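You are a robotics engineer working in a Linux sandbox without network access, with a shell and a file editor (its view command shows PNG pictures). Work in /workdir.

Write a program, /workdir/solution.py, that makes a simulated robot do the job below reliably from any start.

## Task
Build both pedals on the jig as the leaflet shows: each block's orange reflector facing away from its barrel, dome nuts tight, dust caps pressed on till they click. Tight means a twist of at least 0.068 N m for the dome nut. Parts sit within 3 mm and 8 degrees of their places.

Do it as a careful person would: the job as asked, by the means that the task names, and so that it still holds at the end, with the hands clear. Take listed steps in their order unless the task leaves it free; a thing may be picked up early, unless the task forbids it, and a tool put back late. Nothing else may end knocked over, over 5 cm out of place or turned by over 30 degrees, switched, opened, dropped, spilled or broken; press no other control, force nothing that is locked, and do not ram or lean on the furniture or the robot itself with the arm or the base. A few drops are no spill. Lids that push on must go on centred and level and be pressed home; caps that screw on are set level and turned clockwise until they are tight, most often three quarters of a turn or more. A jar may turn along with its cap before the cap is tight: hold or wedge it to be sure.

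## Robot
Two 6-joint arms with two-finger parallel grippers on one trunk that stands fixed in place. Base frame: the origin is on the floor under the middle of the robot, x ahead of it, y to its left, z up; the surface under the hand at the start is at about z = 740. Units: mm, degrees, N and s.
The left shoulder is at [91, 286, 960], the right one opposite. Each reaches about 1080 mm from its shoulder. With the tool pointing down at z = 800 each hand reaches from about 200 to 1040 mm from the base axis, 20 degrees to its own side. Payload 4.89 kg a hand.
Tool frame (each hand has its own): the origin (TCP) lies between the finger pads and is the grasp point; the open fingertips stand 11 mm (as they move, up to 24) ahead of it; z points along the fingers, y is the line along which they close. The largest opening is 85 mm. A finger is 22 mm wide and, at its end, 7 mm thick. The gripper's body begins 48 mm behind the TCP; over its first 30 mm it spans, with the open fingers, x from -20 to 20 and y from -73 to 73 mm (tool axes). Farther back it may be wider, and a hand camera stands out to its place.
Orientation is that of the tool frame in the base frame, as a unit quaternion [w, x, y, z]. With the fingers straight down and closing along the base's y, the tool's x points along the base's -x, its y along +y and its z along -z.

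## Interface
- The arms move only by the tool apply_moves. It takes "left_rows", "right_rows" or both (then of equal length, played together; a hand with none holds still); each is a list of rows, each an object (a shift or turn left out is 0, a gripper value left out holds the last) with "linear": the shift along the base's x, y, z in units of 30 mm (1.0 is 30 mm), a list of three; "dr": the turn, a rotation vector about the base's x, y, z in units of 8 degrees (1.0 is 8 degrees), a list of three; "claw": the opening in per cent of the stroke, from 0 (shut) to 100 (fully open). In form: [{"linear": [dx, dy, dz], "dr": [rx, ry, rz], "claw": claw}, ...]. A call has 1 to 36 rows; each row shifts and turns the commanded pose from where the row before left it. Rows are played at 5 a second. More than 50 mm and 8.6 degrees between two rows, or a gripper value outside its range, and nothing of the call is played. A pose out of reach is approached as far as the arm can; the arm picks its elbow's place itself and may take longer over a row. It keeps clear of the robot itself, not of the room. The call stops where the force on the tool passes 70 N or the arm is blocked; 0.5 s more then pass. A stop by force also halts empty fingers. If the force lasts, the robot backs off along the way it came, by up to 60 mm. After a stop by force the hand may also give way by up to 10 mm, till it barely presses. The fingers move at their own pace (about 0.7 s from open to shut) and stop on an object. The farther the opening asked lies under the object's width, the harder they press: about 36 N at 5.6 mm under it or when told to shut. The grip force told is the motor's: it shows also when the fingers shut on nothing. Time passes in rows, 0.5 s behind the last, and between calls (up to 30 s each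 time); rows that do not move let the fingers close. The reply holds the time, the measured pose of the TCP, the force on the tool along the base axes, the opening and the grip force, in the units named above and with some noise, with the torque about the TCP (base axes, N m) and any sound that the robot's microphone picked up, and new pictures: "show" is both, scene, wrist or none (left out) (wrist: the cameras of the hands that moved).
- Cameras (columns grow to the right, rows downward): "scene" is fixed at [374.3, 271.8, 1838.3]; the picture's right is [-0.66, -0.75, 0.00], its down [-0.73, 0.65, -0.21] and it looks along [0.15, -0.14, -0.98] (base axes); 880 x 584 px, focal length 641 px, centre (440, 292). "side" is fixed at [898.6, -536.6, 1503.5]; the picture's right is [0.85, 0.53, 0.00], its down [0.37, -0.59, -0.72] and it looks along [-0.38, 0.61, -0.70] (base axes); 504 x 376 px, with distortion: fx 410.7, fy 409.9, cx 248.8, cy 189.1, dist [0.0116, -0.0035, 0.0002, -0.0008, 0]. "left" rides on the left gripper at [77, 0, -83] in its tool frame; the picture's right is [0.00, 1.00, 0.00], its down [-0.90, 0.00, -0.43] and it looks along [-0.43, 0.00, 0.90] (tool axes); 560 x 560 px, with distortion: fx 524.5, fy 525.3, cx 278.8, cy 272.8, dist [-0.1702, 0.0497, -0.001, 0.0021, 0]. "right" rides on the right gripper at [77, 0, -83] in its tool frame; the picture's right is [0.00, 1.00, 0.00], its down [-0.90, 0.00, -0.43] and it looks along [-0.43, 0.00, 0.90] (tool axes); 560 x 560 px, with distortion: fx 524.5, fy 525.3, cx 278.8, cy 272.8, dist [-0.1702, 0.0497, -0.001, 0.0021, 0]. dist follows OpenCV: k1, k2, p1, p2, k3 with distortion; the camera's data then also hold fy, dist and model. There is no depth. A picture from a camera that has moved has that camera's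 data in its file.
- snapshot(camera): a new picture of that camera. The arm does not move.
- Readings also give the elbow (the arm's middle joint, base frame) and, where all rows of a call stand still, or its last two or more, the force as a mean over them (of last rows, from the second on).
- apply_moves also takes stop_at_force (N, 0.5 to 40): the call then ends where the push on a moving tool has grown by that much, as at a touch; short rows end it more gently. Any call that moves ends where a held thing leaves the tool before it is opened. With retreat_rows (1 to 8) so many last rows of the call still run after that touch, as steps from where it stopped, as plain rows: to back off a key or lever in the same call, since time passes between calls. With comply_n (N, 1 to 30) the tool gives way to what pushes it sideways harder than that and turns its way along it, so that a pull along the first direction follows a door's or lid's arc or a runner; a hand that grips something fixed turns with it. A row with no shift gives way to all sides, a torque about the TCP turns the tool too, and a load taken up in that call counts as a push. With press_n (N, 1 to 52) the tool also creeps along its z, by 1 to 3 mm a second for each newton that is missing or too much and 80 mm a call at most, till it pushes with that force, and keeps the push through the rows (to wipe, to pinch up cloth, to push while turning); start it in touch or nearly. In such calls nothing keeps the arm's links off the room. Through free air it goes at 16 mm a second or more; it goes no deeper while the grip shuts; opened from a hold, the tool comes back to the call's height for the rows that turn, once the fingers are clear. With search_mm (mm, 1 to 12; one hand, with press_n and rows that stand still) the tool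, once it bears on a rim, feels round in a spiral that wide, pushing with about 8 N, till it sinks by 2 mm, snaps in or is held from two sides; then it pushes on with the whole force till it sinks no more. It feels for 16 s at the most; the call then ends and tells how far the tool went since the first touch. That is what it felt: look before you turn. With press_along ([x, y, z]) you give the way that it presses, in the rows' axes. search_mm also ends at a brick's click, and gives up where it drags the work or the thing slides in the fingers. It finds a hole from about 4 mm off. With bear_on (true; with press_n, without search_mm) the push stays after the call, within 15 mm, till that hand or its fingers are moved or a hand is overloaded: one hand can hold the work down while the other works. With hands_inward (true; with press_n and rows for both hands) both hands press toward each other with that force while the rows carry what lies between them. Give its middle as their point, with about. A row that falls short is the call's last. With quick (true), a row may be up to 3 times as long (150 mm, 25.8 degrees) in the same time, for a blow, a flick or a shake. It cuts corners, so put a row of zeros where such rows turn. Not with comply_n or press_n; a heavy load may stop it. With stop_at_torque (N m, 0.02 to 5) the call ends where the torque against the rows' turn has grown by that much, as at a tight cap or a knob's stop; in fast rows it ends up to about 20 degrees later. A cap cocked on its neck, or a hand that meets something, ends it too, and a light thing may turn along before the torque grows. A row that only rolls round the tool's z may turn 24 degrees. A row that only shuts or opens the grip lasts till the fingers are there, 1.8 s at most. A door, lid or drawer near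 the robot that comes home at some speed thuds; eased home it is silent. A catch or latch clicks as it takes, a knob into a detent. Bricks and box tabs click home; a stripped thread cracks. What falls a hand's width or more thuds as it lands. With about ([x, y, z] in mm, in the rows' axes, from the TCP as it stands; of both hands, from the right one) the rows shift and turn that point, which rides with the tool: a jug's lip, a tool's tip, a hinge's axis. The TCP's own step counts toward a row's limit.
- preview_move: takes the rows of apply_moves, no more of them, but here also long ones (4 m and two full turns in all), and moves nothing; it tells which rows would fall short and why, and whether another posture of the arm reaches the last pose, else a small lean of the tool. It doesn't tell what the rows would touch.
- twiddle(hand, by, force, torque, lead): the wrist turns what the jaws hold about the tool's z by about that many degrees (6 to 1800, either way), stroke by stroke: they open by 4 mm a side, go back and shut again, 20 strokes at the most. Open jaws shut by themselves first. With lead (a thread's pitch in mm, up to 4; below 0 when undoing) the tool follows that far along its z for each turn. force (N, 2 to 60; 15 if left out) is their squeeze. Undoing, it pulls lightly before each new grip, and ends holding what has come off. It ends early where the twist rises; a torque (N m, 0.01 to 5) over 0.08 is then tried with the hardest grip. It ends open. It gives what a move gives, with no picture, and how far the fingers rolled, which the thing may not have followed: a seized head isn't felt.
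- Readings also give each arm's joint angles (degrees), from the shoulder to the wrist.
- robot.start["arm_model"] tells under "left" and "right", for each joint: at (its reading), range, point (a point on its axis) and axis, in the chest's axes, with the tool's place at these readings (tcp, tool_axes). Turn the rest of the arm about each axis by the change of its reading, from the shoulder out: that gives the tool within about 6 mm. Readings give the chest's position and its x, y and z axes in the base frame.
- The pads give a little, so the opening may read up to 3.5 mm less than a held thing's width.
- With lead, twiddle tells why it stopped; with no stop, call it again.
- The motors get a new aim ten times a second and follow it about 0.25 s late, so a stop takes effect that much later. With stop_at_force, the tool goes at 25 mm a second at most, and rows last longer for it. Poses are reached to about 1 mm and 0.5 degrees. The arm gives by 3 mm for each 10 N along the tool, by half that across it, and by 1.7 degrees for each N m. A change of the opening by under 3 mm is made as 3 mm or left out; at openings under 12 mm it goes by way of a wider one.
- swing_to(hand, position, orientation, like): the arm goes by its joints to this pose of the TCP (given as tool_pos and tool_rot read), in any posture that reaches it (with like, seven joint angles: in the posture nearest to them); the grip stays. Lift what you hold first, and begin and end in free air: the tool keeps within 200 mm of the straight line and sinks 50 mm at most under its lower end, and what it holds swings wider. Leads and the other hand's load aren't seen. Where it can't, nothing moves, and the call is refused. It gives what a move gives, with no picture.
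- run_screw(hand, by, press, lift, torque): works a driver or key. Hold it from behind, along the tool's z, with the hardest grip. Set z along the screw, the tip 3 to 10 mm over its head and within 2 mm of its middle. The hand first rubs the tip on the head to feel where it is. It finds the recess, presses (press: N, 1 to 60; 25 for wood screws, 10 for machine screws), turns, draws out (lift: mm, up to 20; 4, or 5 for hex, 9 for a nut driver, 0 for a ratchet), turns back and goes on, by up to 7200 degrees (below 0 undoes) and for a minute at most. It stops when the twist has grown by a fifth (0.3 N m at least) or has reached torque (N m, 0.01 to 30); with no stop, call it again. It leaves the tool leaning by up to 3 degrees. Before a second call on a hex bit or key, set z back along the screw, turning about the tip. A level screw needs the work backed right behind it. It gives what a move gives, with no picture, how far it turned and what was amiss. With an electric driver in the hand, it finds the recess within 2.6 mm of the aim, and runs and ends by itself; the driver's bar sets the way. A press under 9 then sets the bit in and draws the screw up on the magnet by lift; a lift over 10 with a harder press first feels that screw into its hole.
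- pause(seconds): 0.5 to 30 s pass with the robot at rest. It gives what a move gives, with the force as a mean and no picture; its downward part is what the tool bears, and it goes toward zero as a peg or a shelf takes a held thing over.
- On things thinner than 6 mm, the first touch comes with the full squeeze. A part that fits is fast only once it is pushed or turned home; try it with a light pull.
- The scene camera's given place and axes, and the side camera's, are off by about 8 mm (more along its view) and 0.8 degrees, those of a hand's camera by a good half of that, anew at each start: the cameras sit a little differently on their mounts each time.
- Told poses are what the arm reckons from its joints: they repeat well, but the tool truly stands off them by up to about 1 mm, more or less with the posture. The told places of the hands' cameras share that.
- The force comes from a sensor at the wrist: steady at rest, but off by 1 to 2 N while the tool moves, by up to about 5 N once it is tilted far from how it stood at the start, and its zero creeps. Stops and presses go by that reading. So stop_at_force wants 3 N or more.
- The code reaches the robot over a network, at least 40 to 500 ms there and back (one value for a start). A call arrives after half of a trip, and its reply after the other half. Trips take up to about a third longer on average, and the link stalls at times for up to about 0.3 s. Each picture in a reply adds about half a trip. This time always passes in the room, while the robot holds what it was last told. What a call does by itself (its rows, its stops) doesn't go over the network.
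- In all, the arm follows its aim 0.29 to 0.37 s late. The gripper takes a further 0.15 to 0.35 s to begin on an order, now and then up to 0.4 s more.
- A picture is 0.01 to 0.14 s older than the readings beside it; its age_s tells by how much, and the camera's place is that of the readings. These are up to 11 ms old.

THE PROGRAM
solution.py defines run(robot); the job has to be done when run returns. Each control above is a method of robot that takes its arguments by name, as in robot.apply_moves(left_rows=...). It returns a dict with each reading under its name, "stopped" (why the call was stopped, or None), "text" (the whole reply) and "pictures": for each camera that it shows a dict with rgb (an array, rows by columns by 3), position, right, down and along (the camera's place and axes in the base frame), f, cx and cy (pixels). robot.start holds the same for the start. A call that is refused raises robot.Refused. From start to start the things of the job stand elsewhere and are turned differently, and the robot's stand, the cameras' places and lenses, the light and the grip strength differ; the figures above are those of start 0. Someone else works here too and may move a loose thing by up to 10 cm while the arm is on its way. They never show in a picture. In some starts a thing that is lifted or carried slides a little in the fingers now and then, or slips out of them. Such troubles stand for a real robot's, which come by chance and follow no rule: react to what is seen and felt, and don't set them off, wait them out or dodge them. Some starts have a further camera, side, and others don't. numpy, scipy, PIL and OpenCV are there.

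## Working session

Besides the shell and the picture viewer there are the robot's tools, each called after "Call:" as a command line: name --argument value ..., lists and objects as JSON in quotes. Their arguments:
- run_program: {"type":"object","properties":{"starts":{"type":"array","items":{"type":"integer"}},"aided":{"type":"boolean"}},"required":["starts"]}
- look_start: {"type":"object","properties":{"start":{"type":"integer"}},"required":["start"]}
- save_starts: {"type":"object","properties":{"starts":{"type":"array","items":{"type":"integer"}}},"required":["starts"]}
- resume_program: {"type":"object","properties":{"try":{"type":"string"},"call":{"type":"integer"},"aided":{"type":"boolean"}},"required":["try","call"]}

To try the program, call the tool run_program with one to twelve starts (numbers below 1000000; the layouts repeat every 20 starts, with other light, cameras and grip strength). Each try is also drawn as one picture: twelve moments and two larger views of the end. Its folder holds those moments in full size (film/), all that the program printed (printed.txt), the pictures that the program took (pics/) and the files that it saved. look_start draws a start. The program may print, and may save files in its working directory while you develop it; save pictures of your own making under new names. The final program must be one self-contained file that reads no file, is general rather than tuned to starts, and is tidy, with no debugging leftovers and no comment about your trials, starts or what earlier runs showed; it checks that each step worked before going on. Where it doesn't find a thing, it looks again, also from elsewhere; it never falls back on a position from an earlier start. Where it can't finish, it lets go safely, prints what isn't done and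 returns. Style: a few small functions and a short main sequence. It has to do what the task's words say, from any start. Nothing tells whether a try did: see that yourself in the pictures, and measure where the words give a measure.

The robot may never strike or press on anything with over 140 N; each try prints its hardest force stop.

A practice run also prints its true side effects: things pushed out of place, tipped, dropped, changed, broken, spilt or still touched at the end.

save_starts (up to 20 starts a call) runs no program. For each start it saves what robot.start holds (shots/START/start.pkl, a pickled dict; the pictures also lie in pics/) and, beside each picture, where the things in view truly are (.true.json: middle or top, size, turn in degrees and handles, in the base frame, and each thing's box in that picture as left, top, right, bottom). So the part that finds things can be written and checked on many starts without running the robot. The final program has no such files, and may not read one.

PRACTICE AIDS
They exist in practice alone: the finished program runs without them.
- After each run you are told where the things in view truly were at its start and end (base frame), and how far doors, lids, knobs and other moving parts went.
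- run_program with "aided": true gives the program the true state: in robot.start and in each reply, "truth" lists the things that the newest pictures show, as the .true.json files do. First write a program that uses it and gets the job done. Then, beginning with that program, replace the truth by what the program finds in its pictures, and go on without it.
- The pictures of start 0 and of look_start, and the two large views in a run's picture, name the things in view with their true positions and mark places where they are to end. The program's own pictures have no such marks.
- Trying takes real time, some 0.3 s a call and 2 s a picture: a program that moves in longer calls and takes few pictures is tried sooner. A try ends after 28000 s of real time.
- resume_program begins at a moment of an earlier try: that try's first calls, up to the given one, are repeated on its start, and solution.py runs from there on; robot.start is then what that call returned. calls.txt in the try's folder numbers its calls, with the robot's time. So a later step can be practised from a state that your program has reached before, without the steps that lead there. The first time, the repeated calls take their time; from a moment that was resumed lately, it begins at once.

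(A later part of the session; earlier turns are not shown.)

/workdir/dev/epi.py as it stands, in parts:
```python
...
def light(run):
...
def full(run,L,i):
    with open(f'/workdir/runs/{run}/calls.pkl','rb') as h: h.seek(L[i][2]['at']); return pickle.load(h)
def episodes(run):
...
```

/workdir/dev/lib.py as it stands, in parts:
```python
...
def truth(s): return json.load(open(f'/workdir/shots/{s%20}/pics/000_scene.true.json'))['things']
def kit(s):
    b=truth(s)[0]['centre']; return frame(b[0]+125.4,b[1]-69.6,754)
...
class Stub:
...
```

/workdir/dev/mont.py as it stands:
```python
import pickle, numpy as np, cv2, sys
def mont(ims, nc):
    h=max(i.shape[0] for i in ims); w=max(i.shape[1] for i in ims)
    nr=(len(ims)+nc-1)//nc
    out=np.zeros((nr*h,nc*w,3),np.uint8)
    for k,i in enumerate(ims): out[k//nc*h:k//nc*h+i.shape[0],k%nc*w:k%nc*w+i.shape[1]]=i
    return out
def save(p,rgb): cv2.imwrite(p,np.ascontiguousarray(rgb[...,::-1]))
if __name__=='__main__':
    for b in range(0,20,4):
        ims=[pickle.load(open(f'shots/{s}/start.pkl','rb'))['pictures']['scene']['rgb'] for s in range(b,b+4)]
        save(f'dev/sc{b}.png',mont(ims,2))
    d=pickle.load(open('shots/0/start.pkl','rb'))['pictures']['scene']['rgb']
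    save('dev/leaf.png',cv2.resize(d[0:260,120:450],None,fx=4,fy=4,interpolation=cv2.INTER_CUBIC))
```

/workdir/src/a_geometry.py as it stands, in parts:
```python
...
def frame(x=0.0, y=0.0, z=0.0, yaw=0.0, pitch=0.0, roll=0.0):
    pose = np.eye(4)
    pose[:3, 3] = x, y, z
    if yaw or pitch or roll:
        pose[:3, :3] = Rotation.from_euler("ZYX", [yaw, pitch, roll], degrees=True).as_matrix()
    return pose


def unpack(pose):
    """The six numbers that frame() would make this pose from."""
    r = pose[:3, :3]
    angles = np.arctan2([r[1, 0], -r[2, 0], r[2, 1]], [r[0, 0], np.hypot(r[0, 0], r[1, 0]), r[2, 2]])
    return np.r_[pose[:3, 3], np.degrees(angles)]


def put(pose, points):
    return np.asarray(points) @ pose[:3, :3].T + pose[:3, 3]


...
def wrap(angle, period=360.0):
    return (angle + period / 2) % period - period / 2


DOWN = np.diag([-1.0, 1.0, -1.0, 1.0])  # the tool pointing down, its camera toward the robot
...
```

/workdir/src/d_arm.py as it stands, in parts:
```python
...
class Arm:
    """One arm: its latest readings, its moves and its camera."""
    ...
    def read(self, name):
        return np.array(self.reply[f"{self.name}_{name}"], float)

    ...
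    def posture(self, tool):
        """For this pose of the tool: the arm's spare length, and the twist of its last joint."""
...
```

```bash
cd /workdir && ls runs | tail -30; ls runs/015* | head -40; cat dev/epi.py; cat dev/inject.py; cat dev/rec.py; cat dev/build.py; cat dev/ed.py
```

```text
012_start46
012_start47
012_start48
012_start49
012_start50
012_start51
013_start60
013_start61
013_start62
013_start63
013_start66
013_start68
013_start69
013_start71
013_start72
013_start76
013_start77
013_start79
015_start80
015_start81
015_start82
015_start83
015_start84
015_start85
015_start86
015_start87
015_start88
015_start90
015_start92
015_start97
runs/015_start80:
calls.pkl
calls.txt
film
film.png
log.txt
pics
printed.txt
solution.py

runs/015_start81:
calls.pkl
calls.txt
film
film.png
log.txt
pics
printed.txt
solution.py

runs/015_start82:
calls.pkl
calls.txt
film
film.png
log.txt
pics
printed.txt
solution.py

runs/015_start83:
calls.pkl
calls.txt
film
film.png
log.txt
pics
printed.txt
solution.py

"""Episodes of a stress run: from each loss to the next good grip. Writes a light index of the calls."""
from lib import *
import os,re
def light(run):
    f=f'/workdir/dev/cache/{run}.light.pkl'
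    if not os.path.exists(f):
        out=[]
        with open(f'/workdir/runs/{run}/calls.pkl','rb') as h:
            while True:
                at=h.tell()
                try: n,kw,r=pickle.load(h)
                except (EOFError,pickle.UnpicklingError): break
                out.append((n,kw,{**r,'pictures':bool(r.get('pictures')),'at':at}))
        pickle.dump(out,open(f,'wb'))
    return pickle.load(open(f,'rb'))
def full(run,L,i):
    with open(f'/workdir/runs/{run}/calls.pkl','rb') as h: h.seek(L[i][2]['at']); return pickle.load(h)
def episodes(run):
    L=light(run); clocks=np.array([c[2]['clock'] for c in L]); lines=open(f'../runs/{run}/log.txt').read().splitlines(); out=[]
    for j,l in enumerate(lines):
        if l.startswith('DROP'): out.append(dict(kind=l[5:].split(' [')[0].rsplit(' ',2)[0],t0=float(lines[j+1].split()[-1]),line=j,troubles=[],drags=0))
        elif out and 'injected' not in l:
            if l.startswith('TROUBLE'): out[-1]['troubles'].append(l)
            if l.startswith('  drag'): out[-1]['drags']+=1
    for e,n in zip(out,out[1:]+[dict(t0=clocks[-1])]): e['t']=n['t0']-e['t0']; e['call']=int(np.argmin(abs(clocks-e['t0'])))
    return L,out
if __name__=='__main__':
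  for s in sys.argv[2:]:
    run=f'{sys.argv[1]}_start{s}'; L,E=episodes(run)
    print(s,' '.join(f"{e['kind'].split()[-1][:3] if 'plate' not in e['kind'] else e['kind'][:3]}@{e['call']}:{e['t']:.0f}s"+(f"/T{len(e['troubles'])}" if e['troubles'] else '')+(f"/D{e['drags']}" if e['drags'] else '') for e in E))


# ---- development only: drops parts on purpose, to exercise the recovery
_thread, _dropped, _persist, _tighten, _carry_out = thread, [], persist, tighten, carry_out
PLANS = {"full": {}, "early": {INNER: 5, BARREL: 2, BEARING: 1}, "middle": {BLOCK: 2, OUTER: 3}, "late": {NUT: 3, CAP: 3}}


def _mode(bench):
    return MODES.get(tuple(bench.arms[0].robot.start["left_tool_pos"]), "full")


def persist(bench, tries, step, *details):
    if _mode(bench) == "full":
        return _persist(bench, tries, step, *details)
    if step is bolt_up or step is square:
        return None
    if step is carry_out and STEPS.index(details[0]) > max(map(STEPS.index, PLANS[_mode(bench)])):
        return None
    return _persist(bench, tries + (20 if step is carry_out else 0), step, *details)


def thread(bench, arm, pedal, offset, turn):
    kind = arm.load.kind
    key = (kind.name, offset, pedal.pose[1, 3] > 0)
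    rng = np.random.default_rng(abs(int(bench.arms[0].robot.start["left_tool_pos"][0] * 10)) * 1000 + len(_dropped))
    if _dropped.count(key) < PLANS[_mode(bench)].get(kind, 0):
        _dropped.append(key)
        target = raised(pedal.place(kind, offset) @ turn, SPINDLE_TOP - kind.seat + 30) @ inv(arm.load.pose)
        rows = []
        arm.play = lambda r, **k: rows.extend(r)
        arm.travel(target, hanging(kind))
        del arm.play
        at = int(rng.integers(2, len(rows) + 1))
        rows[at - 1]["claw"] = min(100, 100 * (arm.gap + 12) / 85)
        arm.play(rows[:at + 2])
        arm.play([{}] * 3)
        arm.jaws(0)
        print("DROP", kind.name, at, len(rows), unpack(arm.tool)[:3].round())
        raise Trouble("injected")
    return _thread(bench, arm, pedal, offset, turn)


# ---- development only: records all replies
import pickle as _pickle, time as _time


class Recorder:
    def __init__(self, robot):
        self._robot, self.start, self.Refused = robot, robot.start, robot.Refused
        self._file = open("calls.pkl", "wb")
        self._put("start", {}, robot.start)

    def _put(self, name, kw, reply):
        reply = dict(reply, wall=_time.time(), cpu=_time.process_time())
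        if reply.get("pictures"):
            reply["pictures"] = {k: {**p, "rgb": cv2.imencode(".png", p["rgb"])[1]} for k, p in reply["pictures"].items()}
        _pickle.dump((name, kw, reply), self._file)
        self._file.flush()

    def __getattr__(self, name):
        def call(**kw):
            reply = getattr(self._robot, name)(**kw)
            self._put(name, kw, reply)
            return reply
        return call


_run = run


def run(robot):
    import sys
    out, sys.stdout = sys.stdout, open("log.txt", "w", buffering=1)
    try:
        _run(Recorder(robot))
    finally:
        sys.stdout = out
        print("".join(line[:80].rstrip() + "\n" for line in open("log.txt") if not line.startswith(" "))[-330:])
import glob,pickle,sys
modes={}
for a in sys.argv[1:]:
    m,ss=a.split('=')
    for s in ss.split(','): modes[tuple(pickle.load(open(f'/workdir/shots/{s}/start.pkl','rb'))['left_tool_pos'])]=m
src=''.join(open(f).read() for f in sorted(glob.glob('/workdir/src/*.py')))
open('/workdir/solution.py','w').write(src+open('/workdir/dev/inject.py').read()+f'\nMODES = {modes!r}\n'+open('/workdir/dev/rec.py').read())
print(modes)
def sub(path, old, new, count=1):
    s=open(path).read()
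    assert s.count(old)>=1, (path, old)
    open(path,'w').write(s.replace(old,new,count))
def between(path, a, b, new):
    s=open(path).read(); i=s.index(a); j=s.index(b,i) if b else len(s)
    open(path,'w').write(s[:i]+new+s[j:])
A,B,C,D,E,F=[f'/workdir/src/{n}.py' for n in 'a_geometry b_parts c_vision d_arm e_bench f_hands'.split()]
```

```bash
cd /workdir && cat dev/lib.py dev/log.py dev/tr.py dev/inj.py dev/replay.py; df -h /workdir | tail -1; free -m
```

```text
import glob, json, pickle, sys, time
exec(compile(''.join(open(f).read() for f in sorted(glob.glob('/workdir/src/*.py'))),'core','exec'))
from mont import mont, save
np.set_printoptions(precision=2,suppress=True,linewidth=170)
def draw(v,things,scale=1,box=None,others=(),col=(255,0,255),im=None):
    if im is None: im=cv2.resize(v.rgb,None,fx=scale,fy=scale,interpolation=cv2.INTER_CUBIC)
    for t in things:
        P=v.edges(t,[o for o in others if o is not t])[0]
        for u in ((v.pixels(P)+.5)*scale-.5).round().astype(int): im[u[1]:u[1]+1+(scale>1),u[0]:u[0]+1+(scale>1)]=col
    if box:
        c=(v.pixels(things[0].centre)+.5)*scale; return cv2.getRectSubPix(im,(box,box),(float(round(c[0]))+.5,float(round(c[1]))+.5))
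    return im
def truth(s): return json.load(open(f'/workdir/shots/{s%20}/pics/000_scene.true.json'))['things']
def kit(s):
    b=truth(s)[0]['centre']; return frame(b[0]+125.4,b[1]-69.6,754)
def calls(run):
    out=[]
    with open(f'/workdir/runs/{run}/calls.pkl','rb') as f:
        while True:
            try: out.append(pickle.load(f))
            except (EOFError,pickle.UnpicklingError): return out
def decoded(reply):
    if not reply.get('pictures'): return reply
    return {**reply,'pictures':{k:{**p,'rgb':cv2.imdecode(p['rgb'],1)} for k,p in reply['pictures'].items()}}
NAMES={'ball bearing':BEARING,'inner plate with tie rods':INNER,'pedal barrel':BARREL,'rubber block':BLOCK,'outer plate':OUTER,'dome nut':NUT,'dust cap':CAP}
def all_truth(C):
    out=[]
    for _,_,r in C:
        for t in r.get('truth') or []:
            if not any(t['name']==u['name'] and norm(np.subtract(t['centre'],u['centre']))<5 for u in out): out.append(t)
    return out

class Stub:
    def __init__(s,start): s.start=decoded(start)
def true_things(s):
    K=kit(s); out=[]
    for t in truth(s):
        k=NAMES.get(t['name'])
        if not k: continue
        yaw=t['yaw']+(90 if k in (INNER,NUT) else 0)
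        p=frame(*t['centre'],yaw,t['tilt'])@frame(*-k.shape.centre)
        out.append(Thing(k.shape,inv(K)@p,k))
    return out
from lib import *
run=sys.argv[1]; a=int(sys.argv[2]) if len(sys.argv)>2 else 0; b=int(sys.argv[3]) if len(sys.argv)>3 else 10**6
s=int(run.split('start')[1]); K=kit(s); C=calls(run)
for i,(name,kw,r) in enumerate(C):
    if not a<=i<=b or name=='start': continue
    arm=kw.get('hand') or ('left' if 'left_rows' in kw else 'right'); rows=kw.get(arm+'_rows',[])
    p=frame(*r[arm+'_tool_pos']); p[:3,:3]=Rotation.from_quat(np.roll(r[arm+'_tool_rot'],-1)).as_matrix(); u=unpack(inv(K)@p@DOWN)
    sh=np.sum([np.array(x.get('linear',[0,0,0]))*30 for x in rows],0); dr=np.sum([np.array(x.get('dr',[0,0,0]))*8 for x in rows],0)
    f=lambda v,d=1:' '.join(f'{x:.{d}f}' for x in np.atleast_1d(v))
    print(i,f"{r['clock']:.0f}",arm[0],f'n{len(rows)}','d',f(sh),('r '+f(dr,0)) if np.abs(dr).max()>.5 else '',*[f"claw{x['claw']:.0f}" for x in rows if 'claw' in x],*[f'{k[-6:]}={v}' for k,v in kw.items() if 'rows' not in k],'| @',f(u),'F',f(r[arm+'_wrist_force']),'Tz',r[arm+'_torque'][2],'g',r[arm+'_finger_gap'],r[arm+'_gripper_force'],r['stopped'] or '',r.get('heard',''))
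"""Calls of a run, with the true pose of the parts of one kind whenever it changes: tr.py RUN from to name"""
from lib import *
run,a,b,key=sys.argv[1],int(sys.argv[2]),int(sys.argv[3]),sys.argv[4]
K=kit(int(run.split('start')[1])); C=calls(run); last=set()
f=lambda v,d=1:' '.join(f'{x:.{d}f}' for x in np.atleast_1d(v))
for i in range(a,min(b+1,len(C))):
    name,kw,r=C[i]; arm=kw.get('hand') or ('left' if 'left_rows' in kw else 'right'); rows=kw.get(arm+'_rows',[])
    p=frame(*r[arm+'_tool_pos']); p[:3,:3]=Rotation.from_quat(np.roll(r[arm+'_tool_rot'],-1)).as_matrix(); u=unpack(inv(K)@p@DOWN)
    now={f"{t['name'][:5]}({f(put(inv(K),t['centre']),0)} y{t['yaw']:.0f} t{t['tilt']})" for t in r.get('truth') or [] if any(k in t['name'] for k in key.split(','))}
    print(i,f"{r['clock']:.0f}",arm[0],f'n{len(rows)}','pic' if 'show' in kw else '','@',f(u[:3]),f(u[3:5],0),'F',f(r[arm+'_wrist_force'],0),'g',r[arm+'_finger_gap'],(r['stopped'] or '').partition('): ')[2][:14],*(now-last)); last=now
"""Index of the injected drops of a run: call numbers of the drop and of the pictures that follow."""
from replay import *
def injected(run):
    C=calls(run); at=[i for i,(n,kw,r) in enumerate(C) if n=='apply_moves' and [v for k,v in kw.items() if 'rows' in k][0]==[{}]*3]
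    names=[l[5:].split(' [')[0].rsplit(' ',2)[0] for l in open(f'../runs/{run}/log.txt') if l.startswith('DROP')]
    return C,[(n,a,[i for i in range(a,len(C)) if C[i][2].get('pictures')][:3]) for n,a in zip(names,at)]
def calibrated(run):
    f=f'/workdir/dev/cache/{run}.pkl'
    if not os.path.exists(f):
        r=Replay(run,10**6); b=Bench(r); b.search=lambda *a:None
        for a in b.arms: a.release()
        b.survey(); pickle.dump(([(a.kit,a.mount) for a in b.arms],b.leaflet.pose),open(f,'wb'))
    return opened(run)
"""Helpers to look at recorded runs with the current source."""
from lib import *
import os
class Done(Exception): pass
class Replay:
    Refused=RuntimeError
    def __init__(s,run,upto): s.C=calls(run); s.start=decoded(s.C[0][2]); s.i=0; s.upto=upto
    def __getattr__(s,name):
        def call(**kw):
            s.i+=1
            if s.i>s.upto or s.i>=len(s.C): raise Done
            return decoded(s.C[s.i][2])
        return call
def number(run): return int(run.split('start')[1])
def opened(run):
    """A bench with the run's calibration (cached), and the run's calls."""
    r=Replay(run,10**6); f=f'/workdir/dev/cache/{run}.pkl'
    if not os.path.exists(f):
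        ns={}; exec(open(f'/workdir/runs/{run}/solution.py').read().split('# ---- development only')[0],ns)
        b=ns['Bench'](r); ns['Bench'].detect=lambda *a,**k:None; b.survey()
        os.makedirs('/workdir/dev/cache',exist_ok=True); pickle.dump(([(a.kit,a.mount) for a in b.arms],b.leaflet.pose),open(f,'wb'))
    cal,leaf=pickle.load(open(f,'rb')); b=Bench(r); b.leaflet=Thing(LEAFLET.shape,leaf)
    for a,(k,m) in zip(b.arms,cal): a.kit,a.mount=k,m
    return b,r.C
def view_at(b,C,i):
    name,kw,r=C[i]; a=b.arms['left_rows' not in kw]; a.reply=decoded(r); return a,a.view(a.reply)
def truth_at(run,C,i):
    K=kit(number(run)); out=[]
    for t in C[i][2].get('truth') or []:
        k=NAMES.get(t['name'])
        if k: out.append(Thing(k.shape,inv(K)@frame(*t['centre'],t['yaw']+(90 if k in (INNER,NUT) else 0),t['tilt'])@frame(*-k.shape.centre),k))
    return out
def sheet(ims,cols,name='a.png'):
    ims=list(ims); ims+=[np.zeros_like(ims[0])]*(-len(ims)%cols)
    cv2.imwrite('/workdir/dev/'+name,np.vstack([np.hstack(ims[i:i+cols]) for i in range(0,len(ims),cols)])[...,::-1])
/dev/vda        252G   18G   64G  22% /
               total        used        free      shared  buff/cache   available
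Mem:            3984         389         964          13        2926        3595
Swap:              0           0           0
```

```bash
cd /workdir/dev && python epi.py 015 85 86 87 90 97; for s in 85 86; do echo == $s; grep -n "DROP outer" ../runs/015_start$s/log.txt | tail -1; n=$(grep -n "DROP outer" ../runs/015_start$s/log.txt | tail -1 | cut -d: -f1); sed -n "$n,$((n+32))p" ../runs/015_start$s/log.txt | cut -c1-120; done
```

```text
85 blo@188:161s blo@233:209s blo@301:128s blo@340:193s blo@405:79s blo@427:2413s/T2/D3 blo@977:189s blo@1023:150s out@1072:1015s/T6/D3 out@1379:129s out@1416:12347s/T16/D99
86 blo@193:326s blo@267:304s blo@351:139s blo@392:237s blo@460:60s blo@482:283s blo@564:78s blo@584:419s out@685:1738s/T2/D16 out@999:490s/T3/D1 out@1165:11875s/T16/D99
87 nut@386:161s nut@435:360s nut@545:238s nut@624:11456s/T12/D12 nut@3903:12855s/T7/D21 nut@7501:978s/T2
90 nut@319:146s nut@368:304s nut@468:102s nut@509:75s nut@537:231s nut@614:882s/T2/D2 nut@897:11775s/T14/D14 nut@4620:162s nut@4673:5640s/T10/D14 cap@6424:145s cap@6467:46s cap@6485:97s cap@6531:131s cap@6570:54s cap@6590:53s
97 nut@334:177s nut@396:18234s/T17/D31 nut@6056:156s nut@6107:1316s/T3/D1 nut@6529:274s nut@6620:590s/T4/D1 nut@6807:2055s/T5/D1
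== 85
226:DROP outer plate 11 20 [-72.  38. 194.]
DROP outer plate 11 20 [-72.  38. 194.]
TROUBLE injected 5087.3
    seen outer plate [-88.  30.] 0.89 [-88.  30.   2.] 0
    recheck outer plate 0.81 [ 0.2  0.  -0.3]
    on outer plate (0, 0) -0.4 [ 0.3 -0.2]
  seated outer plate left 5144.1 0.85 [-0.2 74.8 -0. ]
  aside outer plate [-133. -412.  -14.  180.   -0.   92.]
  drag outer plate False
    seen outer plate [  38. -411.] 0.62 [  84. -409.  -14.] 92
  aside outer plate [  84. -407.  -14.   -0.    0.   92.]
  drag outer plate False
    seen outer plate [ 129. -292.] 0.7 [ 127. -258.  -16.] 76
  aside outer plate [ 129. -258.  -17.  -90.   -0.   76.]
  drag outer plate False
    seen outer plate [ 133. -126.] 0.74 [ 133. -126.   12.] 79
  aside outer plate [ 135. -126.   12.  -90.    1.   79.]
  drag outer plate False
    seen outer plate [ 133. -170.] 0.73 [ 134. -172.    9.] 96
  aside outer plate [ 132. -172.    9.   90.   -1.   96.]
  drag outer plate False
    seen outer plate [133. -76.] 0.71 [133. -76.  12.] 83
  aside outer plate [135. -76.  12. -87.   4.  83.]
  drag outer plate False
TROUBLE the outer plate cannot be stood up 5598.4
    seen outer plate [ 133. -156.] 0.64 [ 134. -174.    9.] 95
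  aside outer plate [ 132. -174.    9.   90.    0.   95.]
  drag outer plate False
    seen outer plate [134. -56.] 0.73 [134. -56.  10.] 83
  aside outer plate [136. -56.  10. -88.   3.  83.]
  drag outer plate False
    seen outer plate [ 133. -144.] 0.71 [ 133. -143.   12.] 80
  aside outer plate [ 135. -143.   12.  -90.   -0.   80.]
  drag outer plate False
== 86
208:DROP outer plate 4 12 [-109.   19.  194.]
DROP outer plate 4 12 [-109.   19.  194.]
TROUBLE injected 4582.7
    seen outer plate [-147.    1.] 0.92 [-147.    1.    2.] 0
  aside outer plate [-147.    1.   -0.  148.   -0.    0.]
    recheck outer plate 0.95 [-0.   0.6  0.1]
    seen outer plate [-144.   -0.] 0.9 [-144.   -0.    2.] 0
    recheck outer plate 0.83 [ 0.1  0.3 -0.3]
    on outer plate (0, 0) -1.1 [ 0.1 -0.9]
  seated outer plate left 4699.1 0.83 [ 0.2 75.1 -0.5]
  aside outer plate [ 136. -197.   -9.  -90.   -0.  110.]
  drag outer plate False
    seen outer plate [ 133. -110.] 0.73 [ 133. -110.    9.] 89
  aside outer plate [ 135. -110.    9.  -90.    0.   89.]
  drag outer plate False
    seen outer plate [131. -78.] 0.76 [131. -78.  11.] 89
  aside outer plate [129. -78.  11.  90.   0.  89.]
  drag outer plate False
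    seen outer plate [131. -46.] 0.75 [131. -46.  12.] 87
  aside outer plate [129. -46.  12.  90.   1.  87.]
  drag outer plate False
    seen outer plate [ 129. -108.] 0.73 [ 129. -108.   13.] 89
  aside outer plate [ 131. -108.   13.  -90.   -0.   89.]
  drag outer plate False
    seen outer plate [ 130. -203.] 0.49 [ 133. -148.   10.] 93
    seen outer plate [ 131. -139.] 0.55 [ 132. -133.   10.] 89
  aside outer plate [ 130. -133.   10.   90.    0.   89.]
  drag outer plate False
TROUBLE the outer plate cannot be stood up 5159.7
    seen outer plate [ 132. -143.] 0.55 [ 131. -141.   15.] 98
  aside outer plate [ 129. -141.   16.   90.    0.   98.]
  drag outer plate False
    seen outer plate [ 131. -139.] 0.61 [ 132. -111.   10.] 91
  aside outer plate [ 134. -111.   10.  -90.   -0.   91.]
```

```bash
cd /workdir/dev && cat > t41.py <<'E'
from epi import *
run=f'015_start{sys.argv[1]}'; L,E=episodes(run); lines=open(f'../runs/{run}/log.txt').read().splitlines()
e=[e for e in E if e['call']==int(sys.argv[2])][0]
for l in lines[e['line']:e['line']+int(sys.argv[3])]: print(re.sub(r'\s+',' ',l).replace('dome nut','').replace('. ',' ').replace('.]',']')[:80])
K=kit(int(sys.argv[1])); last=set()
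for i in range(e['call'],e['call']+int(sys.argv[4])):
    now={tuple(put(inv(K),t['centre']).round().astype(int).tolist())+(t['tilt'],) for t in L[i][2].get('truth') or [] if t['name']=='dome nut'}
    if now-last: print(i,round(L[i][2]['clock']),now-last)
    last|=now
E
python t41.py 87 624 34 400; python t41.py 97 396 30 400
```

```text
DROP  10 13 [ 0 43 196]
TROUBLE injected 1832.5
 seen  [ -51 -111] 0.18 [-24 -78 37] 90
 seen  [143 30] 0.24 [144 4 -9] 90
 seen  [ 25 -119] 0.18 [ 24 -116 37] 90
 seen  [-150 199] 0.25 [-150 261 14] 0
 seen  [44 56] 0.12 [25 27 37] 90
 seen  [-150 260] 0.24 [-148 199 15] 0
 seen  [-201 403] 0.27 [-149 261 15] 0
 seen  [-205 357] 0.26 [-149 259 14] 0
 seen  [64 53] 0.13 [26 27 37] 90
 seen  [ 146 -166] 0.21 [ 147 -149 -9] 90
 seen  [ 147 -217] 0.2 [ 148 -177 -9] 90
 seen  [ 144 -193] 0.19 [ 148 -158 -9] 90
 seen  [ 145 -143] 0.21 [ 146 -116 -9] 90
 seen  [ 19 -89] 0.2 [ 26 -122 37] 90
 seen  [64 53] 0.13 [26 31 37] 90
 recheck  0.55 [-2.6 0.3 -0 ]
TROUBLE the  is not in the fingers 2342.3
 seen  [-148 199] 0.24 [-150 200 15] 0
 seen  [ 16 122] 0.26 [-150 198 15] 0
 seen  [-150 260] 0.26 [-149 199 14] 0
 seen  [-150 199] 0.25 [-149 261 14] 0
 seen  [44 56] 0.15 [26 28 39] 0
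 seen  [-150 261] 0.26 [-149 199 14] 0
 seen  [-205 313] 0.33 [-149 199 15] 0
 seen  [-202 403] 0.26 [-149 260 15] 0
 seen  [141 133] 0.21 [142 84 -9] 90
 seen  [ 144 -126] 0.21 [ 146 -115 -9] 90
 seen  [ 146 -182] 0.19 [ 148 -180 -9] 90
 seen  [ 145 -156] 0.2 [ 148 -176 -9] 90
 seen  [ 18 -90] 0.18 [ 24 -121 37] 90
 seen  [ 92 -64] 0.23 [ -0 -44 139] 0
 seen  [-204 -78] 0.12 [-190 -35 6] 0
624 1832 {(-150, -200, 14, 0), (-43, 97, 34, 0), (-1, 106, 139, 0)}
DROP  5 12 [-94 178 197]
TROUBLE injected 947.8
 seen  [-55 114] 0.47 [-55 115 5] 90
 aside  [-59 109 5 146 0 90]
 drag  False
 seen  [-55 114] 0.44 [-55 114 5] 90
 aside  [-59 109 5 144 0 90]
 drag  False
 seen  [-55 115] 0.38 [-55 115 5] 90
 aside  [-59 109 5 145 -0 90]
 drag  False
 seen  [-55 114] 0.33 [-55 114 5] 90
 seen  [-219 128] 0.41 [-150 261 15] 0
 recheck  0.54 [-1.5 -0.1 -0 ]
TROUBLE the  is not in the fingers 1232.0
 seen  [ -6 121] 0.27 [-150 197 15] 0
 seen  [-150 199] 0.29 [-102 212 5] 90
 seen  [-149 262] 0.25 [-150 199 15] 0
 seen  [112 3] 0.05 [ 73 -20 5] 90
 seen  [-55 114] 0.35 [-55 114 5] 90
 seen  [-150 200] 0.25 [-149 261 14] 0
 seen  [-151 260] 0.26 [-149 199 14] 0
 seen  [ 92 352] 0.07 [136 341 -9] 90
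 seen  [ 79 -47] 0.14 [ 72 -24 5] 90
 seen  [ 320 -219] 0.24 [ 347 -231 -7] 0
 seen  [-205 -260] 0.11 [-203 -274 -9] 90
 seen  [ 20 -57] 0.13 [ 25 -19 37] 90
 seen  [-205 -323] 0.12 [-203 -325 -9] 90
 seen  [-320 -125] 0.06 [-305 -111 -9] 90
 seen  [ 130 -160] 0.05 [ 134 -164 -9] 90
396 948 {(-150, -200, 14, 0), (0, 106, 139, 0), (-55, 114, 5, 90)}
```

```bash
cd /workdir/dev && cat > t42.py <<'E'
from epi import *
import collections
f=lambda v,d=0:' '.join(f'{x:.{d}f}' for x in np.atleast_1d(v))
def line(L,i,K):
    name,kw,r=L[i]; arm='left' if 'left_rows' in kw else 'right'; rows=kw[arm+'_rows']
    p=frame(*r[arm+'_tool_pos']); p[:3,:3]=Rotation.from_quat(np.roll(r[arm+'_tool_rot'],-1)).as_matrix(); u=unpack(inv(K)@p@DOWN)
    sh=np.sum([np.array(x.get('linear',[0,0,0]))*30 for x in rows],0)
    return f"{i} {r['clock']:.0f} {arm[0]} n{len(rows)} d {f(sh)} {' '.join('claw%.0f'%x['claw'] for x in rows if 'claw' in x)} {kw.get('stop_at_force','')} @ {f(u)} F {f(r[arm+'_wrist_force'])} g {r[arm+'_finger_gap']} {(r['stopped'] or '')[:150]}"
if __name__=='__main__':
  for s in sys.argv[1:]:
    run=f'015_start{s}'; L=light(run); K=kit(int(s)); n=0
    for i,(name,kw,r) in enumerate(L):
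        if r.get('stopped') and 'stop_at_force' not in kw and 'stop_at_torque' not in kw:
            n+=1
            if n<=4: print(s,line(L,i,K))
    print(s,'hard stops',n)
E
python t42.py 80 81 82 83 84 85 86 87 88 90 92 97
```

```text
80 hard stops 0
81 hard stops 0
82 hard stops 0
83 hard stops 0
84 446 1430 r n21 d 43 33 152   @ -180 -47 218 -2 -52 1 F -1 -2 -0 g 24.8 stopped in row 5 (right hand): the held thing left the tool; the commanded pose is now the measured one
84 461 1501 r n24 d 49 42 148   @ -196 -60 141 10 -52 -1 F -0 -2 -1 g 0.0 stopped in row 3 (right hand): the held thing left the tool; the commanded pose is now the measured one
84 hard stops 2
85 hard stops 0
86 hard stops 0
87 4810 16568 l n18 d 108 -72 -3   @ -94 -40 193 6 -1 -9 F -1 -1 1 g 85.2 stopped in row 4 (left hand): the force on the tool passed its limit at 74 N (the readings are from after the stop) (hand on the other arm); the comma
87 6449 22390 l n17 d 109 -70 -3   @ -52 -53 190 52 7 -6 F -3 -3 3 g 85.2 stopped in row 10 (left hand): the force on the tool passed its limit at 89 N (the readings are from after the stop) (hand on the other arm); the comm
87 hard stops 2
88 hard stops 0
90 4700 14479 l n17 d 105 -70 -4   @ -118 -102 194 34 3 -6 F 2 1 0 g 85.3 stopped in row 7 (left hand): the force on the tool passed its limit at 80 N (the readings are from after the stop) (hand on the other arm); the comma
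90 4727 14567 l n17 d 105 -71 -4   @ -118 -103 194 35 3 -7 F 1 2 0 g 85.3 stopped in row 8 (left hand): the force on the tool passed its limit at 87 N (the readings are from after the stop) (hand on the other arm); the comma
90 4754 14655 l n17 d 104 -70 -3   @ -118 -102 193 34 3 -7 F 2 1 0 g 85.3 stopped in row 7 (left hand): the force on the tool passed its limit at 84 N (the readings are from after the stop) (hand on the other arm); the comma
90 5022 15524 l n13 d 218 -470 -104   @ -152 -53 204 -3 -1 -3 F 1 2 0 g 85.3 stopped in row 13 (right hand): the force on the tool passed its limit at 91 N (the readings are from after the stop) (hand on the other arm); the com
90 hard stops 6
92 281 670 l n8 d 80 -150 144   @ -45 157 194 89 -0 0 F -0 1 -0 g 0.0 stopped in row 6 (left hand): the held thing left the tool; the commanded pose is now the measured one
92 hard stops 1
97 120 278 r n8 d -80 155 144   @ 79 -230 253 0 -0 0 F 0 1 -1 g 16.3 stopped in row 4 (right hand): the held thing left the tool; the commanded pose is now the measured one
97 1360 4013 l n1 d 0 0 0 claw0  @ -151 260 36 53 -0 0 F 1 -1 1 g 0.0 stopped in row 1 (left hand): the held thing left the tool; the commanded pose is now the measured one
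97 2238 6820 l n18 d 104 -67 -1   @ -92 28 196 50 3 -6 F 0 -1 -2 g 85.1 stopped in row 11 (left hand): the force on the tool passed its limit at 90 N (the readings are from after the stop) (hand on the other arm); the comm
97 2534 7771 l n17 d 104 -63 -2   @ -62 58 198 52 2 -8 F 1 2 -2 g 85.1 stopped in row 10 (left hand): the force on the tool passed its limit at 91 N (the readings are from after the stop) (hand on the other arm); the comm
97 hard stops 7
```

```bash
cd /workdir/dev && cat > t43.py <<'E'
from t42 import *
s,a,b=map(int,sys.argv[1:4]); L=light(f'015_start{s}'); K=kit(s); print(K[:3,3])
for i in range(a,b+1):
    r=L[i][2]; print(line(L,i,K)[:110],'| L',f(r['left_tool_pos']),'R',f(r['right_tool_pos']),'J',f(r['left_joint angles']))
print(L[b][2]['text'][:900])
E
python t43.py 87 4804 4810; python t43.py 97 2235 2238 | head -5;  python t43.py 90 5019 5022 | head -5
```

```text
[631.4 144.4 754. ]
4804 16556 r n9 d 1 -1 -12  5.0 @ -39 -43 58 -180 20 -0 F 0 2 2 g 0.0  | L 330 520 1052 R 593 102 812 J -48 -34 0 127 93 90 -48
4805 16557 r n1 d 0 0 0 claw10  @ -38 -44 57 -180 20 -0 F 0 1 2 g 8.0  | L 330 520 1052 R 593 100 811 J -48 -34 0 127 93 90 -48
4806 16560 r n7 d 0 0 129   @ -38 -43 186 -180 20 -0 F 0 1 2 g 8.0  | L 330 520 1052 R 593 101 940 J -48 -34 0 127 93 90 -48
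4807 16562 r n24 d -263 -621 114   @ -77 -132 210 -153 19 4 F 0 2 2 g 8.0  | L 330 520 1052 R 554 12 964 J -48 -34 0 127 93 90 -48
4808 16565 l n12 d 207 -420 -104   @ -98 -33 197 -3 -2 -6 F -21 52 9 g 84.4  | L 534 111 951 R 562 -3 961 J 17 12 0 108 123 85 14
4809 16566 l n1 d 0 0 0   @ -97 -33 197 -3 -2 -6 F -21 52 9 g 84.0  | L 534 111 951 R 562 -3 962 J 17 12 0 108 123 84 14
4810 16568 l n18 d 108 -72 -3   @ -94 -40 193 6 -1 -9 F -1 -1 1 g 85.2 stopped in row 4 (left hand): the force | L 537 104 947 R 567 -6 963 J 16 12 0 108 125 82 23
clock: 16568.4
left_tool_pos: [537.4, 104.3, 947.0]
left_tool_rot: [0.015, -0.055, 0.995, -0.08]
left_wrist_force: [-1.3, -1.0, 1.4]
left_torque: [0.2, -0.16, 0.06]
left_finger_gap: 85.2
left_gripper_force: 0.0
left_joint angles: [16.3, 11.9, 0.0, 108.4, 125.0, 81.9, 23.0]
left_elbow: [143.1, 387.9, 1376.0]
right_tool_pos: [566.7, -5.5, 962.6]
right_tool_rot: [-0.057, 0.965, 0.204, 0.154]
right_wrist_force: [0.3, 1.2, 1.0]
right_torque: [-0.16, 0.04, -0.07]
right_finger_gap: 8.0
right_gripper_force: 0.0
right_joint angles: [26.9, 18.0, 0.0, 103.4, 140.3, 88.4, -176.7]
right_elbow: [173.8, -354.0, 1363.9]
left joints allow a turn about the tool's z of: [200.0, -150.0]
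chest position: [0.6, -0.5, 960.0]
chest axes: [[1.0, -0.0002, -0.0008], [0.0002, 1.0, 0.0005], [0.0008, -0.0005, 1.0]]
stops so far: 1, the hardest at 74 N
stopped in row 4 (left hand): the force on the tool passed its limi
[731.4  94.4 754. ]
2235 6813 r n24 d -337 -666 114   @ -113 -44 211 -153 19 4 F -2 2 0 g 8.1  | L 330 519 1054 R 618 50 965 J -48 -34 0 126 93 90 -48
2236 6816 l n12 d 281 -373 -104   @ -120 59 196 -1 -0 -3 F 2 27 0 g 82.9  | L 612 153 950 R 620 43 963 J 12 19 0 97 116 88 12
2237 6817 l n1 d 0 0 0   @ -120 59 196 -0 0 -2 F 2 28 1 g 82.5  | L 611 153 950 R 619 43 963 J 12 19 0 96 116 88 12
2238 6820 l n18 d 104 -67 -1   @ -92 28 196 50 3 -6 F 0 -1 -2 g 85.1 stopped in row 11 (left hand): the force  | L 640 123 950 R 637 34 961 J 13 22 0 94 121 85 64
[681.4 144.4 754. ]
5019 15517 r n1 d 0 0 0 claw10  @ -102 -76 34 180 20 -0 F -3 2 2 g 8.0  | L 330 520 1053 R 580 68 788 J -48 -34 0 126 93 90 -48
5020 15519 r n8 d 0 0 153   @ -102 -76 187 180 20 -0 F -3 2 2 g 8.0  | L 330 520 1053 R 580 68 941 J -48 -34 0 126 93 90 -48
5021 15521 r n24 d -250 -588 114   @ -136 -157 212 -155 19 4 F -2 2 2 g 8.0  | L 330 520 1053 R 545 -12 966 J -48 -34 0 126 93 90 -48
5022 15524 l n13 d 218 -470 -104   @ -152 -53 204 -3 -1 -3 F 1 2 0 g 85.3 stopped in row 13 (right hand): the  | L 529 92 958 R 555 -31 960 J 20 13 0 104 119 87 18
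```

```bash
cd /workdir/dev && cat > t44.py <<'E'
from t42 import *
from replay import *
s,a,b=map(int,sys.argv[1:4]); run=f'015_start{s}'; L=light(run); K=kit(s)
rb=Stub(full(run,L,0)[2]); arms={n:Arm(rb,n,K) for n in('left','right')}
for i in range(a,b+1):
    r=L[i][2]; n='left' if 'left_rows' in L[i][1] else 'right'; A=arms[n]; A.reply=r
    dr=np.sum([np.array(x.get('dr',[0,0,0]))*8 for x in L[i][1][n+'_rows']],0)
    print(line(L,i,K)[:90],'dr',f(dr),'| J',f(r[n+'_joint angles']),'post',f(A.posture(A.tool)))
print(L[b][2]['text'][-500:])
E
python t44.py 87 4797 4807
```

```text
4797 16528 r n36 d -30 121 1   @ 153 -188 195 -120 -0 -0 F 1 1 2 g 85.2  dr 0 0 -240 | J 18 48 0 49 97 90 138 post 74 -138
4798 16529 r n2 d 30 -0 -1   @ 184 -188 194 -120 -0 0 F 1 1 1 g 85.2  dr 0 0 0 | J 17 54 0 39 93 90 137 post 48 -137
4799 16530 r n1 d 0 0 0   @ 184 -188 195 -120 -0 0 F 1 1 1 g 85.2  dr 0 0 0 | J 17 54 0 39 93 90 137 post 48 -137
4800 16544 r n36 d -196 122 1   @ -11 -66 197 126 7 -3 F 1 1 2 g 85.2  dr -5 -5 246 | J 34 37 0 71 111 97 -93 post 150 93
4801 16547 r n9 d -26 23 -61   @ -38 -43 135 180 20 -0 F 0 1 2 g 85.2  dr -9 -10 53 | J 38 36 0 87 139 102 -144 post 224 144
4802 16549 r n1 d 0 0 0 claw0  @ -37 -44 135 180 20 -0 F 0 1 2 g 0.0  dr 0 0 0 | J 38 36 0 87 139 102 -144 post 224 144
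4803 16553 r n14 d -1 1 -65  5.0 @ -39 -43 69 180 20 -0 F 0 2 2 g 0.0  dr -0 0 0 | J 38 42 0 89 147 102 -144 post 234 143
4804 16556 r n9 d 1 -1 -12  5.0 @ -39 -43 58 -180 20 -0 F 0 2 2 g 0.0  dr -0 0 0 | J 38 42 0 89 148 102 -144 post 235 144
4805 16557 r n1 d 0 0 0 claw10  @ -38 -44 57 -180 20 -0 F 0 1 2 g 8.0  dr 0 0 0 | J 38 42 0 89 148 102 -144 post 236 144
4806 16560 r n7 d 0 0 129   @ -38 -43 186 -180 20 -0 F 0 1 2 g 8.0  dr 0 0 0 | J 38 33 0 84 133 102 -144 post 210 144
4807 16562 r n24 d -263 -621 114   @ -77 -132 210 -153 19 4 F 0 2 2 g 8.0  dr -31 -0 177 | J 32 19 0 102 139 96 -175 post 300 175
ight_torque: [-0.21, 0.08, -0.11]
right_finger_gap: 8.0
right_gripper_force: 0.1
right_joint angles: [31.6, 19.2, 0.0, 101.5, 139.0, 96.0, -175.3]
right_elbow: [174.9, -341.0, 1361.0]
right hand out of reach, approached as far as the arm can: row 5 (row 5: joint 6 at its end (1 is at the shoulder); short by 21.0 mm and 6.0 degrees)
right joints allow a turn about the tool's z of: [350.0, 0.0]
chest position: [0.0, 0.1, 960.1]
chest axes: [[1.0, -0.0001, 0.0], [0.0001, 1.0, 0.0], [0.0, 0.0, 1.0]]
```

```bash
cd /workdir/dev && cat > t45.py <<'E'
from t42 import *
s=int(sys.argv[1]); L=light(f'015_start{s}'); K=kit(s); last=[]; n=0
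for i in range(int(sys.argv[3]),len(L)):
    for t in L[i][2].get('truth') or []:
        if sys.argv[2] in t['name']:
            c=put(inv(K),t['centre'])
            if not any(norm(c-u)<2.5 and abs(wrap(t['yaw']-y,180))<10 for u,y in last):
                last.append((c,t['yaw'])); n+=1
                if n<14: print(i,f(c),t['yaw'],t['tilt'])
E
python t45.py 87 outer 600; python t45.py 87 nut 600
```

```text
600 -1 75 125 90.0 0
600 -0 -74 125 -87.0 0
6444 -0 -75 132 -97.0 8
600 -147 -1 6 61.0 0
600 -150 260 14 -90.0 0
600 -150 -200 14 -90.0 0
604 -148 -1 26 58.0 0
605 -0 105 172 29.0 0
607 -1 106 150 28.0 0
608 -1 106 140 29.0 0
621 -150 260 34 -90.0 0
622 -43 97 34 60.0 0
3680 -76 125 6 -162.0 107
3681 -76 123 5 -150.0 90
3702 -77 123 24 -149.0 90
3703 -148 -0 127 118.0 0
```

```bash
cd /workdir/dev && python t43.py 87 6436 6446 | head -11 | cut -c1-100; python - <<'E'
import re
lines=open('../runs/015_start87/log.txt').read().splitlines()
for j,l in enumerate(lines):
    if l.startswith('TROUBLE') and 22000<float(l.split()[-1])<22500:
        print('\n'.join(re.sub(r'\s+',' ',x)[:90] for x in lines[j-8:j+1] if 'seen' not in x or True)); break
E
```

```text
[631.4 144.4 754. ]
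6436 22344 r n36 d -29 120 1   @ 152 -154 197 -120 -0 -0 F 1 -1 2 g 84.8  | L 331 520 1052 R 784 -9 
6437 22346 r n2 d 29 -0 -1   @ 182 -154 194 -120 -0 -0 F 1 -1 2 g 84.8  | L 331 520 1052 R 813 -9 94
6438 22347 r n1 d 0 0 0   @ 182 -154 195 -120 -0 0 F 1 -1 2 g 84.8  | L 331 520 1052 R 813 -9 949 J 
6439 22368 r n36 d -182 108 1   @ -1 -46 196 127 7 -3 F 1 -1 2 g 84.8  | L 331 520 1052 R 631 99 950
6440 22370 r n8 d -24 20 -41   @ -24 -26 155 -180 20 0 F 0 -0 2 g 84.8  | L 331 520 1052 R 607 119 9
6441 22372 r n1 d 0 0 0 claw0  @ -24 -26 155 -180 20 0 F 1 -0 2 g 0.0  | L 331 520 1052 R 607 119 90
6442 22374 r n17 d 0 1 -82  5.0 @ -24 -25 141 -180 20 0 F 0 -1 3 g 0.0 stopped in row 5 (right hand)
6443 22376 r n36 d 0 0 -53  5.0 @ -25 -25 140 -180 20 0 F 1 -0 2 g 0.0 stopped in row 4 (right hand)
6444 22378 r n1 d 0 0 0 claw10  @ -25 -25 141 -180 20 0 F 0 1 3 g 7.6  | L 331 520 1052 R 607 120 89
6445 22380 r n3 d 0 0 45   @ -24 -25 185 -180 20 0 F 1 -0 2 g 8.0  | L 331 520 1052 R 607 119 939 J 
 seen dome nut [ 147. -163.] 0.13 [ 150. -194. -9.] 90
 seen dome nut [ 367. -249.] 0.14 [ 372. -284. -9.] 90
 seen dome nut [ 54. -124.] 0.16 [ 57. -119. 7.] 0
 seen dome nut [ 148. -190.] 0.16 [ 150. -150. -9.] 90
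 seen dome nut [-205. -250.] 0.11 [-193. -255. 6.] 0
 seen dome nut [ 148. -214.] 0.14 [ 151. -199. -9.] 90
 aside dome nut [ -8. -25. 32. 53. -0. 0.]
 drag dome nut False
TROUBLE stopped in row 10 (left hand): the force on the tool passed its limit at 89 N (the
```

```bash
cd /workdir/dev && python - <<'E'
from lib import *
for t in truth(0)[:4]: print({k:v for k,v in t.items() if k!='box'})
print(set(t['name'] for s in range(20) for t in truth(s)))
E
cat t30.py; cat drops.py; cat fake.py | head -60
```

```text
{'name': 'ball bearing', 'centre': [556.0, 214.0, 764.0], 'size': [24.0, 24.0, 7.0], 'yaw': -90.0, 'tilt': 0, 'foot_top_z': [761.0, 768.0]}
{'name': 'inner plate with tie rods', 'centre': [761.0, 374.0, 806.0], 'size': [88.0, 26.0, 88.0], 'yaw': -90.0, 'tilt': 0, 'foot_top_z': [762.0, 849.0]}
{'name': 'pedal barrel', 'centre': [780.0, 241.0, 790.0], 'size': [22.0, 22.0, 72.0], 'yaw': -111.0, 'tilt': 0, 'foot_top_z': [754.0, 826.0]}
{'name': 'outer plate', 'centre': [601.0, 369.0, 764.0], 'size': [88.0, 26.0, 4.0], 'yaw': -90.0, 'tilt': 0, 'foot_top_z': [762.0, 766.0]}
{'ball bearing', 'dome nut', 'inner plate with tie rods', 'outer plate', 'dust cap', 'pedal barrel', 'rubber block'}
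"""guesses() + planner on the deliberate drops of run 012"""
from drops import *
import drops, t8
from t8 import sequence
t8.__dict__.update({k:v for k,v in globals().items() if k in t8.__dict__ and k not in ('sequence','__name__','relay')})
names=sys.argv[1].split(','); total=0
for n,d in enumerate(DROPS):
    if 'centre' not in d or not any(k in d['name'] for k in names) or d['centre'][2]<-20: continue
    b,V=views_of(d); C=drops._open[d['run']][1]; kind=KINDS[d['name']]; total+=1
    for a in b.arms: a.__dict__.pop('travel',None)
    T=[t for i in d['close'] for t in truth_at(d['run'],C,i)]; b.loose=[]
    for t in T:
        if t.upright and norm(t.centre-d['centre'])>6 and not t.overlaps(b.loose): b.loose.append(t)
    f=f'cache/ex{n}.pkl'
    if not os.path.exists(f):
        extra=[p for p in on_rests(NUT) if kind is NUT and norm(p.centre-d['centre'])>6 and not p.overlaps(b.loose)]; b.loose+=extra
        score,part=[*[g for g in b.guesses(kind,V,(d['centre']+[7,-9,0])[:2],42) if norm(g[1].centre-d['centre'])<70],(0,None)][0]; pickle.dump((score,part and part.pose),open(f,'wb'))
        for p in extra: b.loose.remove(p)
    score,r=pickle.load(open(f,'rb'))
    if r is None or score<kind.plain: print(n,d['run'][-2:],d['name'],'unseen',round(score,2),d['centre'],d['tilt'],flush=True); continue
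    part=Thing(kind.shape,r,kind); tilt=np.degrees(np.arccos(part.pose[2,2])); e=part.centre-d['centre']
    dt=min(abs(tilt-d['tilt']),abs(180-tilt-d['tilt']) if kind not in (CAP,NUT,INNER) else 99)
    b.loose=[t for t in b.loose if abs(t.centre[0])>10 or t.centre[2]<40]+[part]; t0=time.time()
    for p in b.pedals: p.parts=[Thing(k.shape,p.place(k,o),k) for k in STEPS[:STEPS.index(kind)] for o in k.offsets]
    res=sequence(b,part,b.pedals[0].place(kind,kind.offsets[0]))
    for p in b.pedals: p.parts=[]
    wrong=norm(e)>3 or dt>6
    if wrong or score<kind.plain+.12 or any(k in res for k in ('NONE','/sh','/E','UNREACH')) or '-v' in sys.argv: print(n,f"{score:.2f} t{d['tilt']:.0f}",'WRONG %s %d'%(e.round(),tilt) if wrong else '',d['centre'].astype(int).tolist(),re.sub(r'->\(.*? tilt (\d+) .*?\)',r'>\1',res),f'{time.time()-t0:.0f}s',flush=True)
print(total,'drops')
"""Index of the deliberate drops: run, kind, true centre/yaw/tilt, calls with the first views and with the close views."""
from replay import *
import re
def build():
    out=[]
    for s in (40,41,42,43,44,45,47,48,49,50,51):
        run=f'012_start{s}'; f=f'cache/{run}.pkl'
        if not os.path.exists(f):
            r=Replay(run,10**6); b=Bench(r)
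            for a in b.arms: a.park()
            r.snapshot(); b.detect=lambda *a,**k:None; b.survey(); pickle.dump(([(a.kit,a.mount) for a in b.arms],b.leaflet.pose),open(f,'wb'))
        C=calls(run); pauses=[i for i,c in enumerate(C) if c[0]=='pause' and c[1]['seconds']==2]
        lines=[l for l in open(f'../runs/{run}/log.txt') if l.startswith(' DROP')]
        for p,l,nxt in zip(pauses,lines,pauses[1:]+[len(C)]):
            name=re.match(r' DROP ([a-z ]+) \d',l).group(1); pics=[i for i in range(p,nxt) if C[i][0]=='apply_moves' and C[i][2].get('pictures')]
            d=dict(run=run,name=name,at=p,first=pics[:2])
            if 'unseen' not in l:
                v=re.findall(r'-?\d+\.?\d*',l); d.update(centre=np.array(v[2:5],float),yaw=float(v[5]),tilt=float(v[6]),close=pics[2:5])
            out.append(d)
    return out
if not os.path.exists('cache/drops.pkl'): pickle.dump(build(),open('cache/drops.pkl','wb'))
DROPS=pickle.load(open('cache/drops.pkl','rb'))
KINDS={k.name:k for k in STEPS}
_open={}
def views_of(d,key='close'):
    if d['run'] not in _open: _open.clear(); _open[d['run']]=opened(d['run'])
    b,C=_open[d['run']]; return b,[view_at(b,C,i)[1] for i in d[key]]
def crop(v,p,half,size):
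    u=v.pixels(p); return cv2.resize(cv2.getRectSubPix(v.rgb.astype(np.float32),(2*half,2*half),(float(u[0]),float(u[1]))),(size,size),interpolation=cv2.INTER_CUBIC).clip(0,255).astype(np.uint8)
"""A kinematic stand-in for the robot, to catch plain errors."""
from lib import *
class Fake:
    Refused=RuntimeError
    def __init__(s,n): s.start=pickle.load(open(f'../shots/{n}/start.pkl','rb')); s.r=dict(s.start); s.width=0; s.stops=lambda kw:None; s.n=0; s.log=[]
    def apply_moves(s,**kw):
        a='left' if 'left_rows' in kw else 'right'; r=s.r=dict(s.r); s.n+=1
        p=np.array(r[a+'_tool_pos']); R=Rotation.from_quat(np.roll(r[a+'_tool_rot'],-1))
        for row in kw[a+'_rows']:
            d=np.array(row.get('linear',[0,0,0]))*30; w=np.array(row.get('dr',[0,0,0]))*8
            assert norm(d)<=50 and (norm(w)<=8.6 or norm(w)<=24 and norm(d)<.5),row
            p=p+d; R=Rotation.from_rotvec(w,degrees=True)*R
            if 'claw' in row:
                assert 0<=row['claw']<=100; g=row['claw']*.85; r[a+'_finger_gap']=max(g,s.width); r[a+'_gripper_force']=38 if g<s.width-1 or g==0 else 0
        r[a+'_tool_pos']=list(p); r[a+'_tool_rot']=list(np.roll(R.as_quat(),1)); r['stopped']=s.stops(kw); r['text']=''
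        M=R.as_matrix(); pic=dict(s.start['pictures'][a]); pic.update(position=p+M@[77,0,-83],right=M@[0,1,0],down=M@[-.9,0,-.43],along=M@[-.43,0,.9]); r['pictures']={a:pic}
        s.log.append((a,len(kw[a+'_rows']),p.round(),[k for k in kw if 'rows' not in k])); return r
def bench_for(n,upto):
    f=Fake(n); b=Bench(f)
    for a in b.arms: a.kit=kit(n)
    for p in b.pedals: p.parts=[Thing(k.shape,raised(p.place(k,o),k.early*(k is NUT)),k) for k in STEPS[:STEPS.index(upto)+1] for o in k.offsets]
    return f,b
if __name__=='__main__':
    Pedal.measure=lambda *a:None
    for n in (0,12):
        f,b=bench_for(n,NUT); f.width=10; c=[0]
        def stops(kw):
            if 'stop_at_torque' in kw:
                c[0]+=1
                if c[0]%8==0: f.r['left_finger_gap']=f.r['right_finger_gap']=11.3; return 'torque'
        f.stops=stops
        for p in b.pedals:
            try: square(b,p)
            except Trouble as e: print(e)
            try: bolt_up(b,p)
            except Trouble as e: print(e)
        print(f.n,[round(k.pose[2,3],1) for p in b.pedals for k in p.fitted(NUT)])
    for kind,pose in ((NUT,frame(-54.4,-104.4,0)),(NUT,frame(-43,-136,5,85,0,90)),(NUT,frame(-67,95,5,159,0,90)),(OUTER,frame(-76,225,21,-90,0,90)),(NUT,frame(20,-75,32,85,0,0)),(NUT,frame(-5,5,32,85,0,0))):
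        f,b=bench_for(0,OUTER); part=Thing(kind.shape,pose,kind); b.loose=[part]; f.stops=lambda kw:None; t0=time.time()
        way=plan(b,part); calls_=[]
        for a in b.arms: a.feel=lambda pose,step=5,force=5,a=a:(calls_.append(pose),Arm.feel(a,pose,step,force),step==1.5)[2]
        drag(b,part); t=calls_[0]
        print(kind.name,pose[:3,3],'plan',way and way.short,'drag',unpack(t@DOWN).round(),(calls_[-1]-t)[:3,3].round(),'clear',round(clearance(hand_at(raised(t,-8),0),b.things()+[ROOM]),1),f'{time.time()-t0:.0f}s')
```

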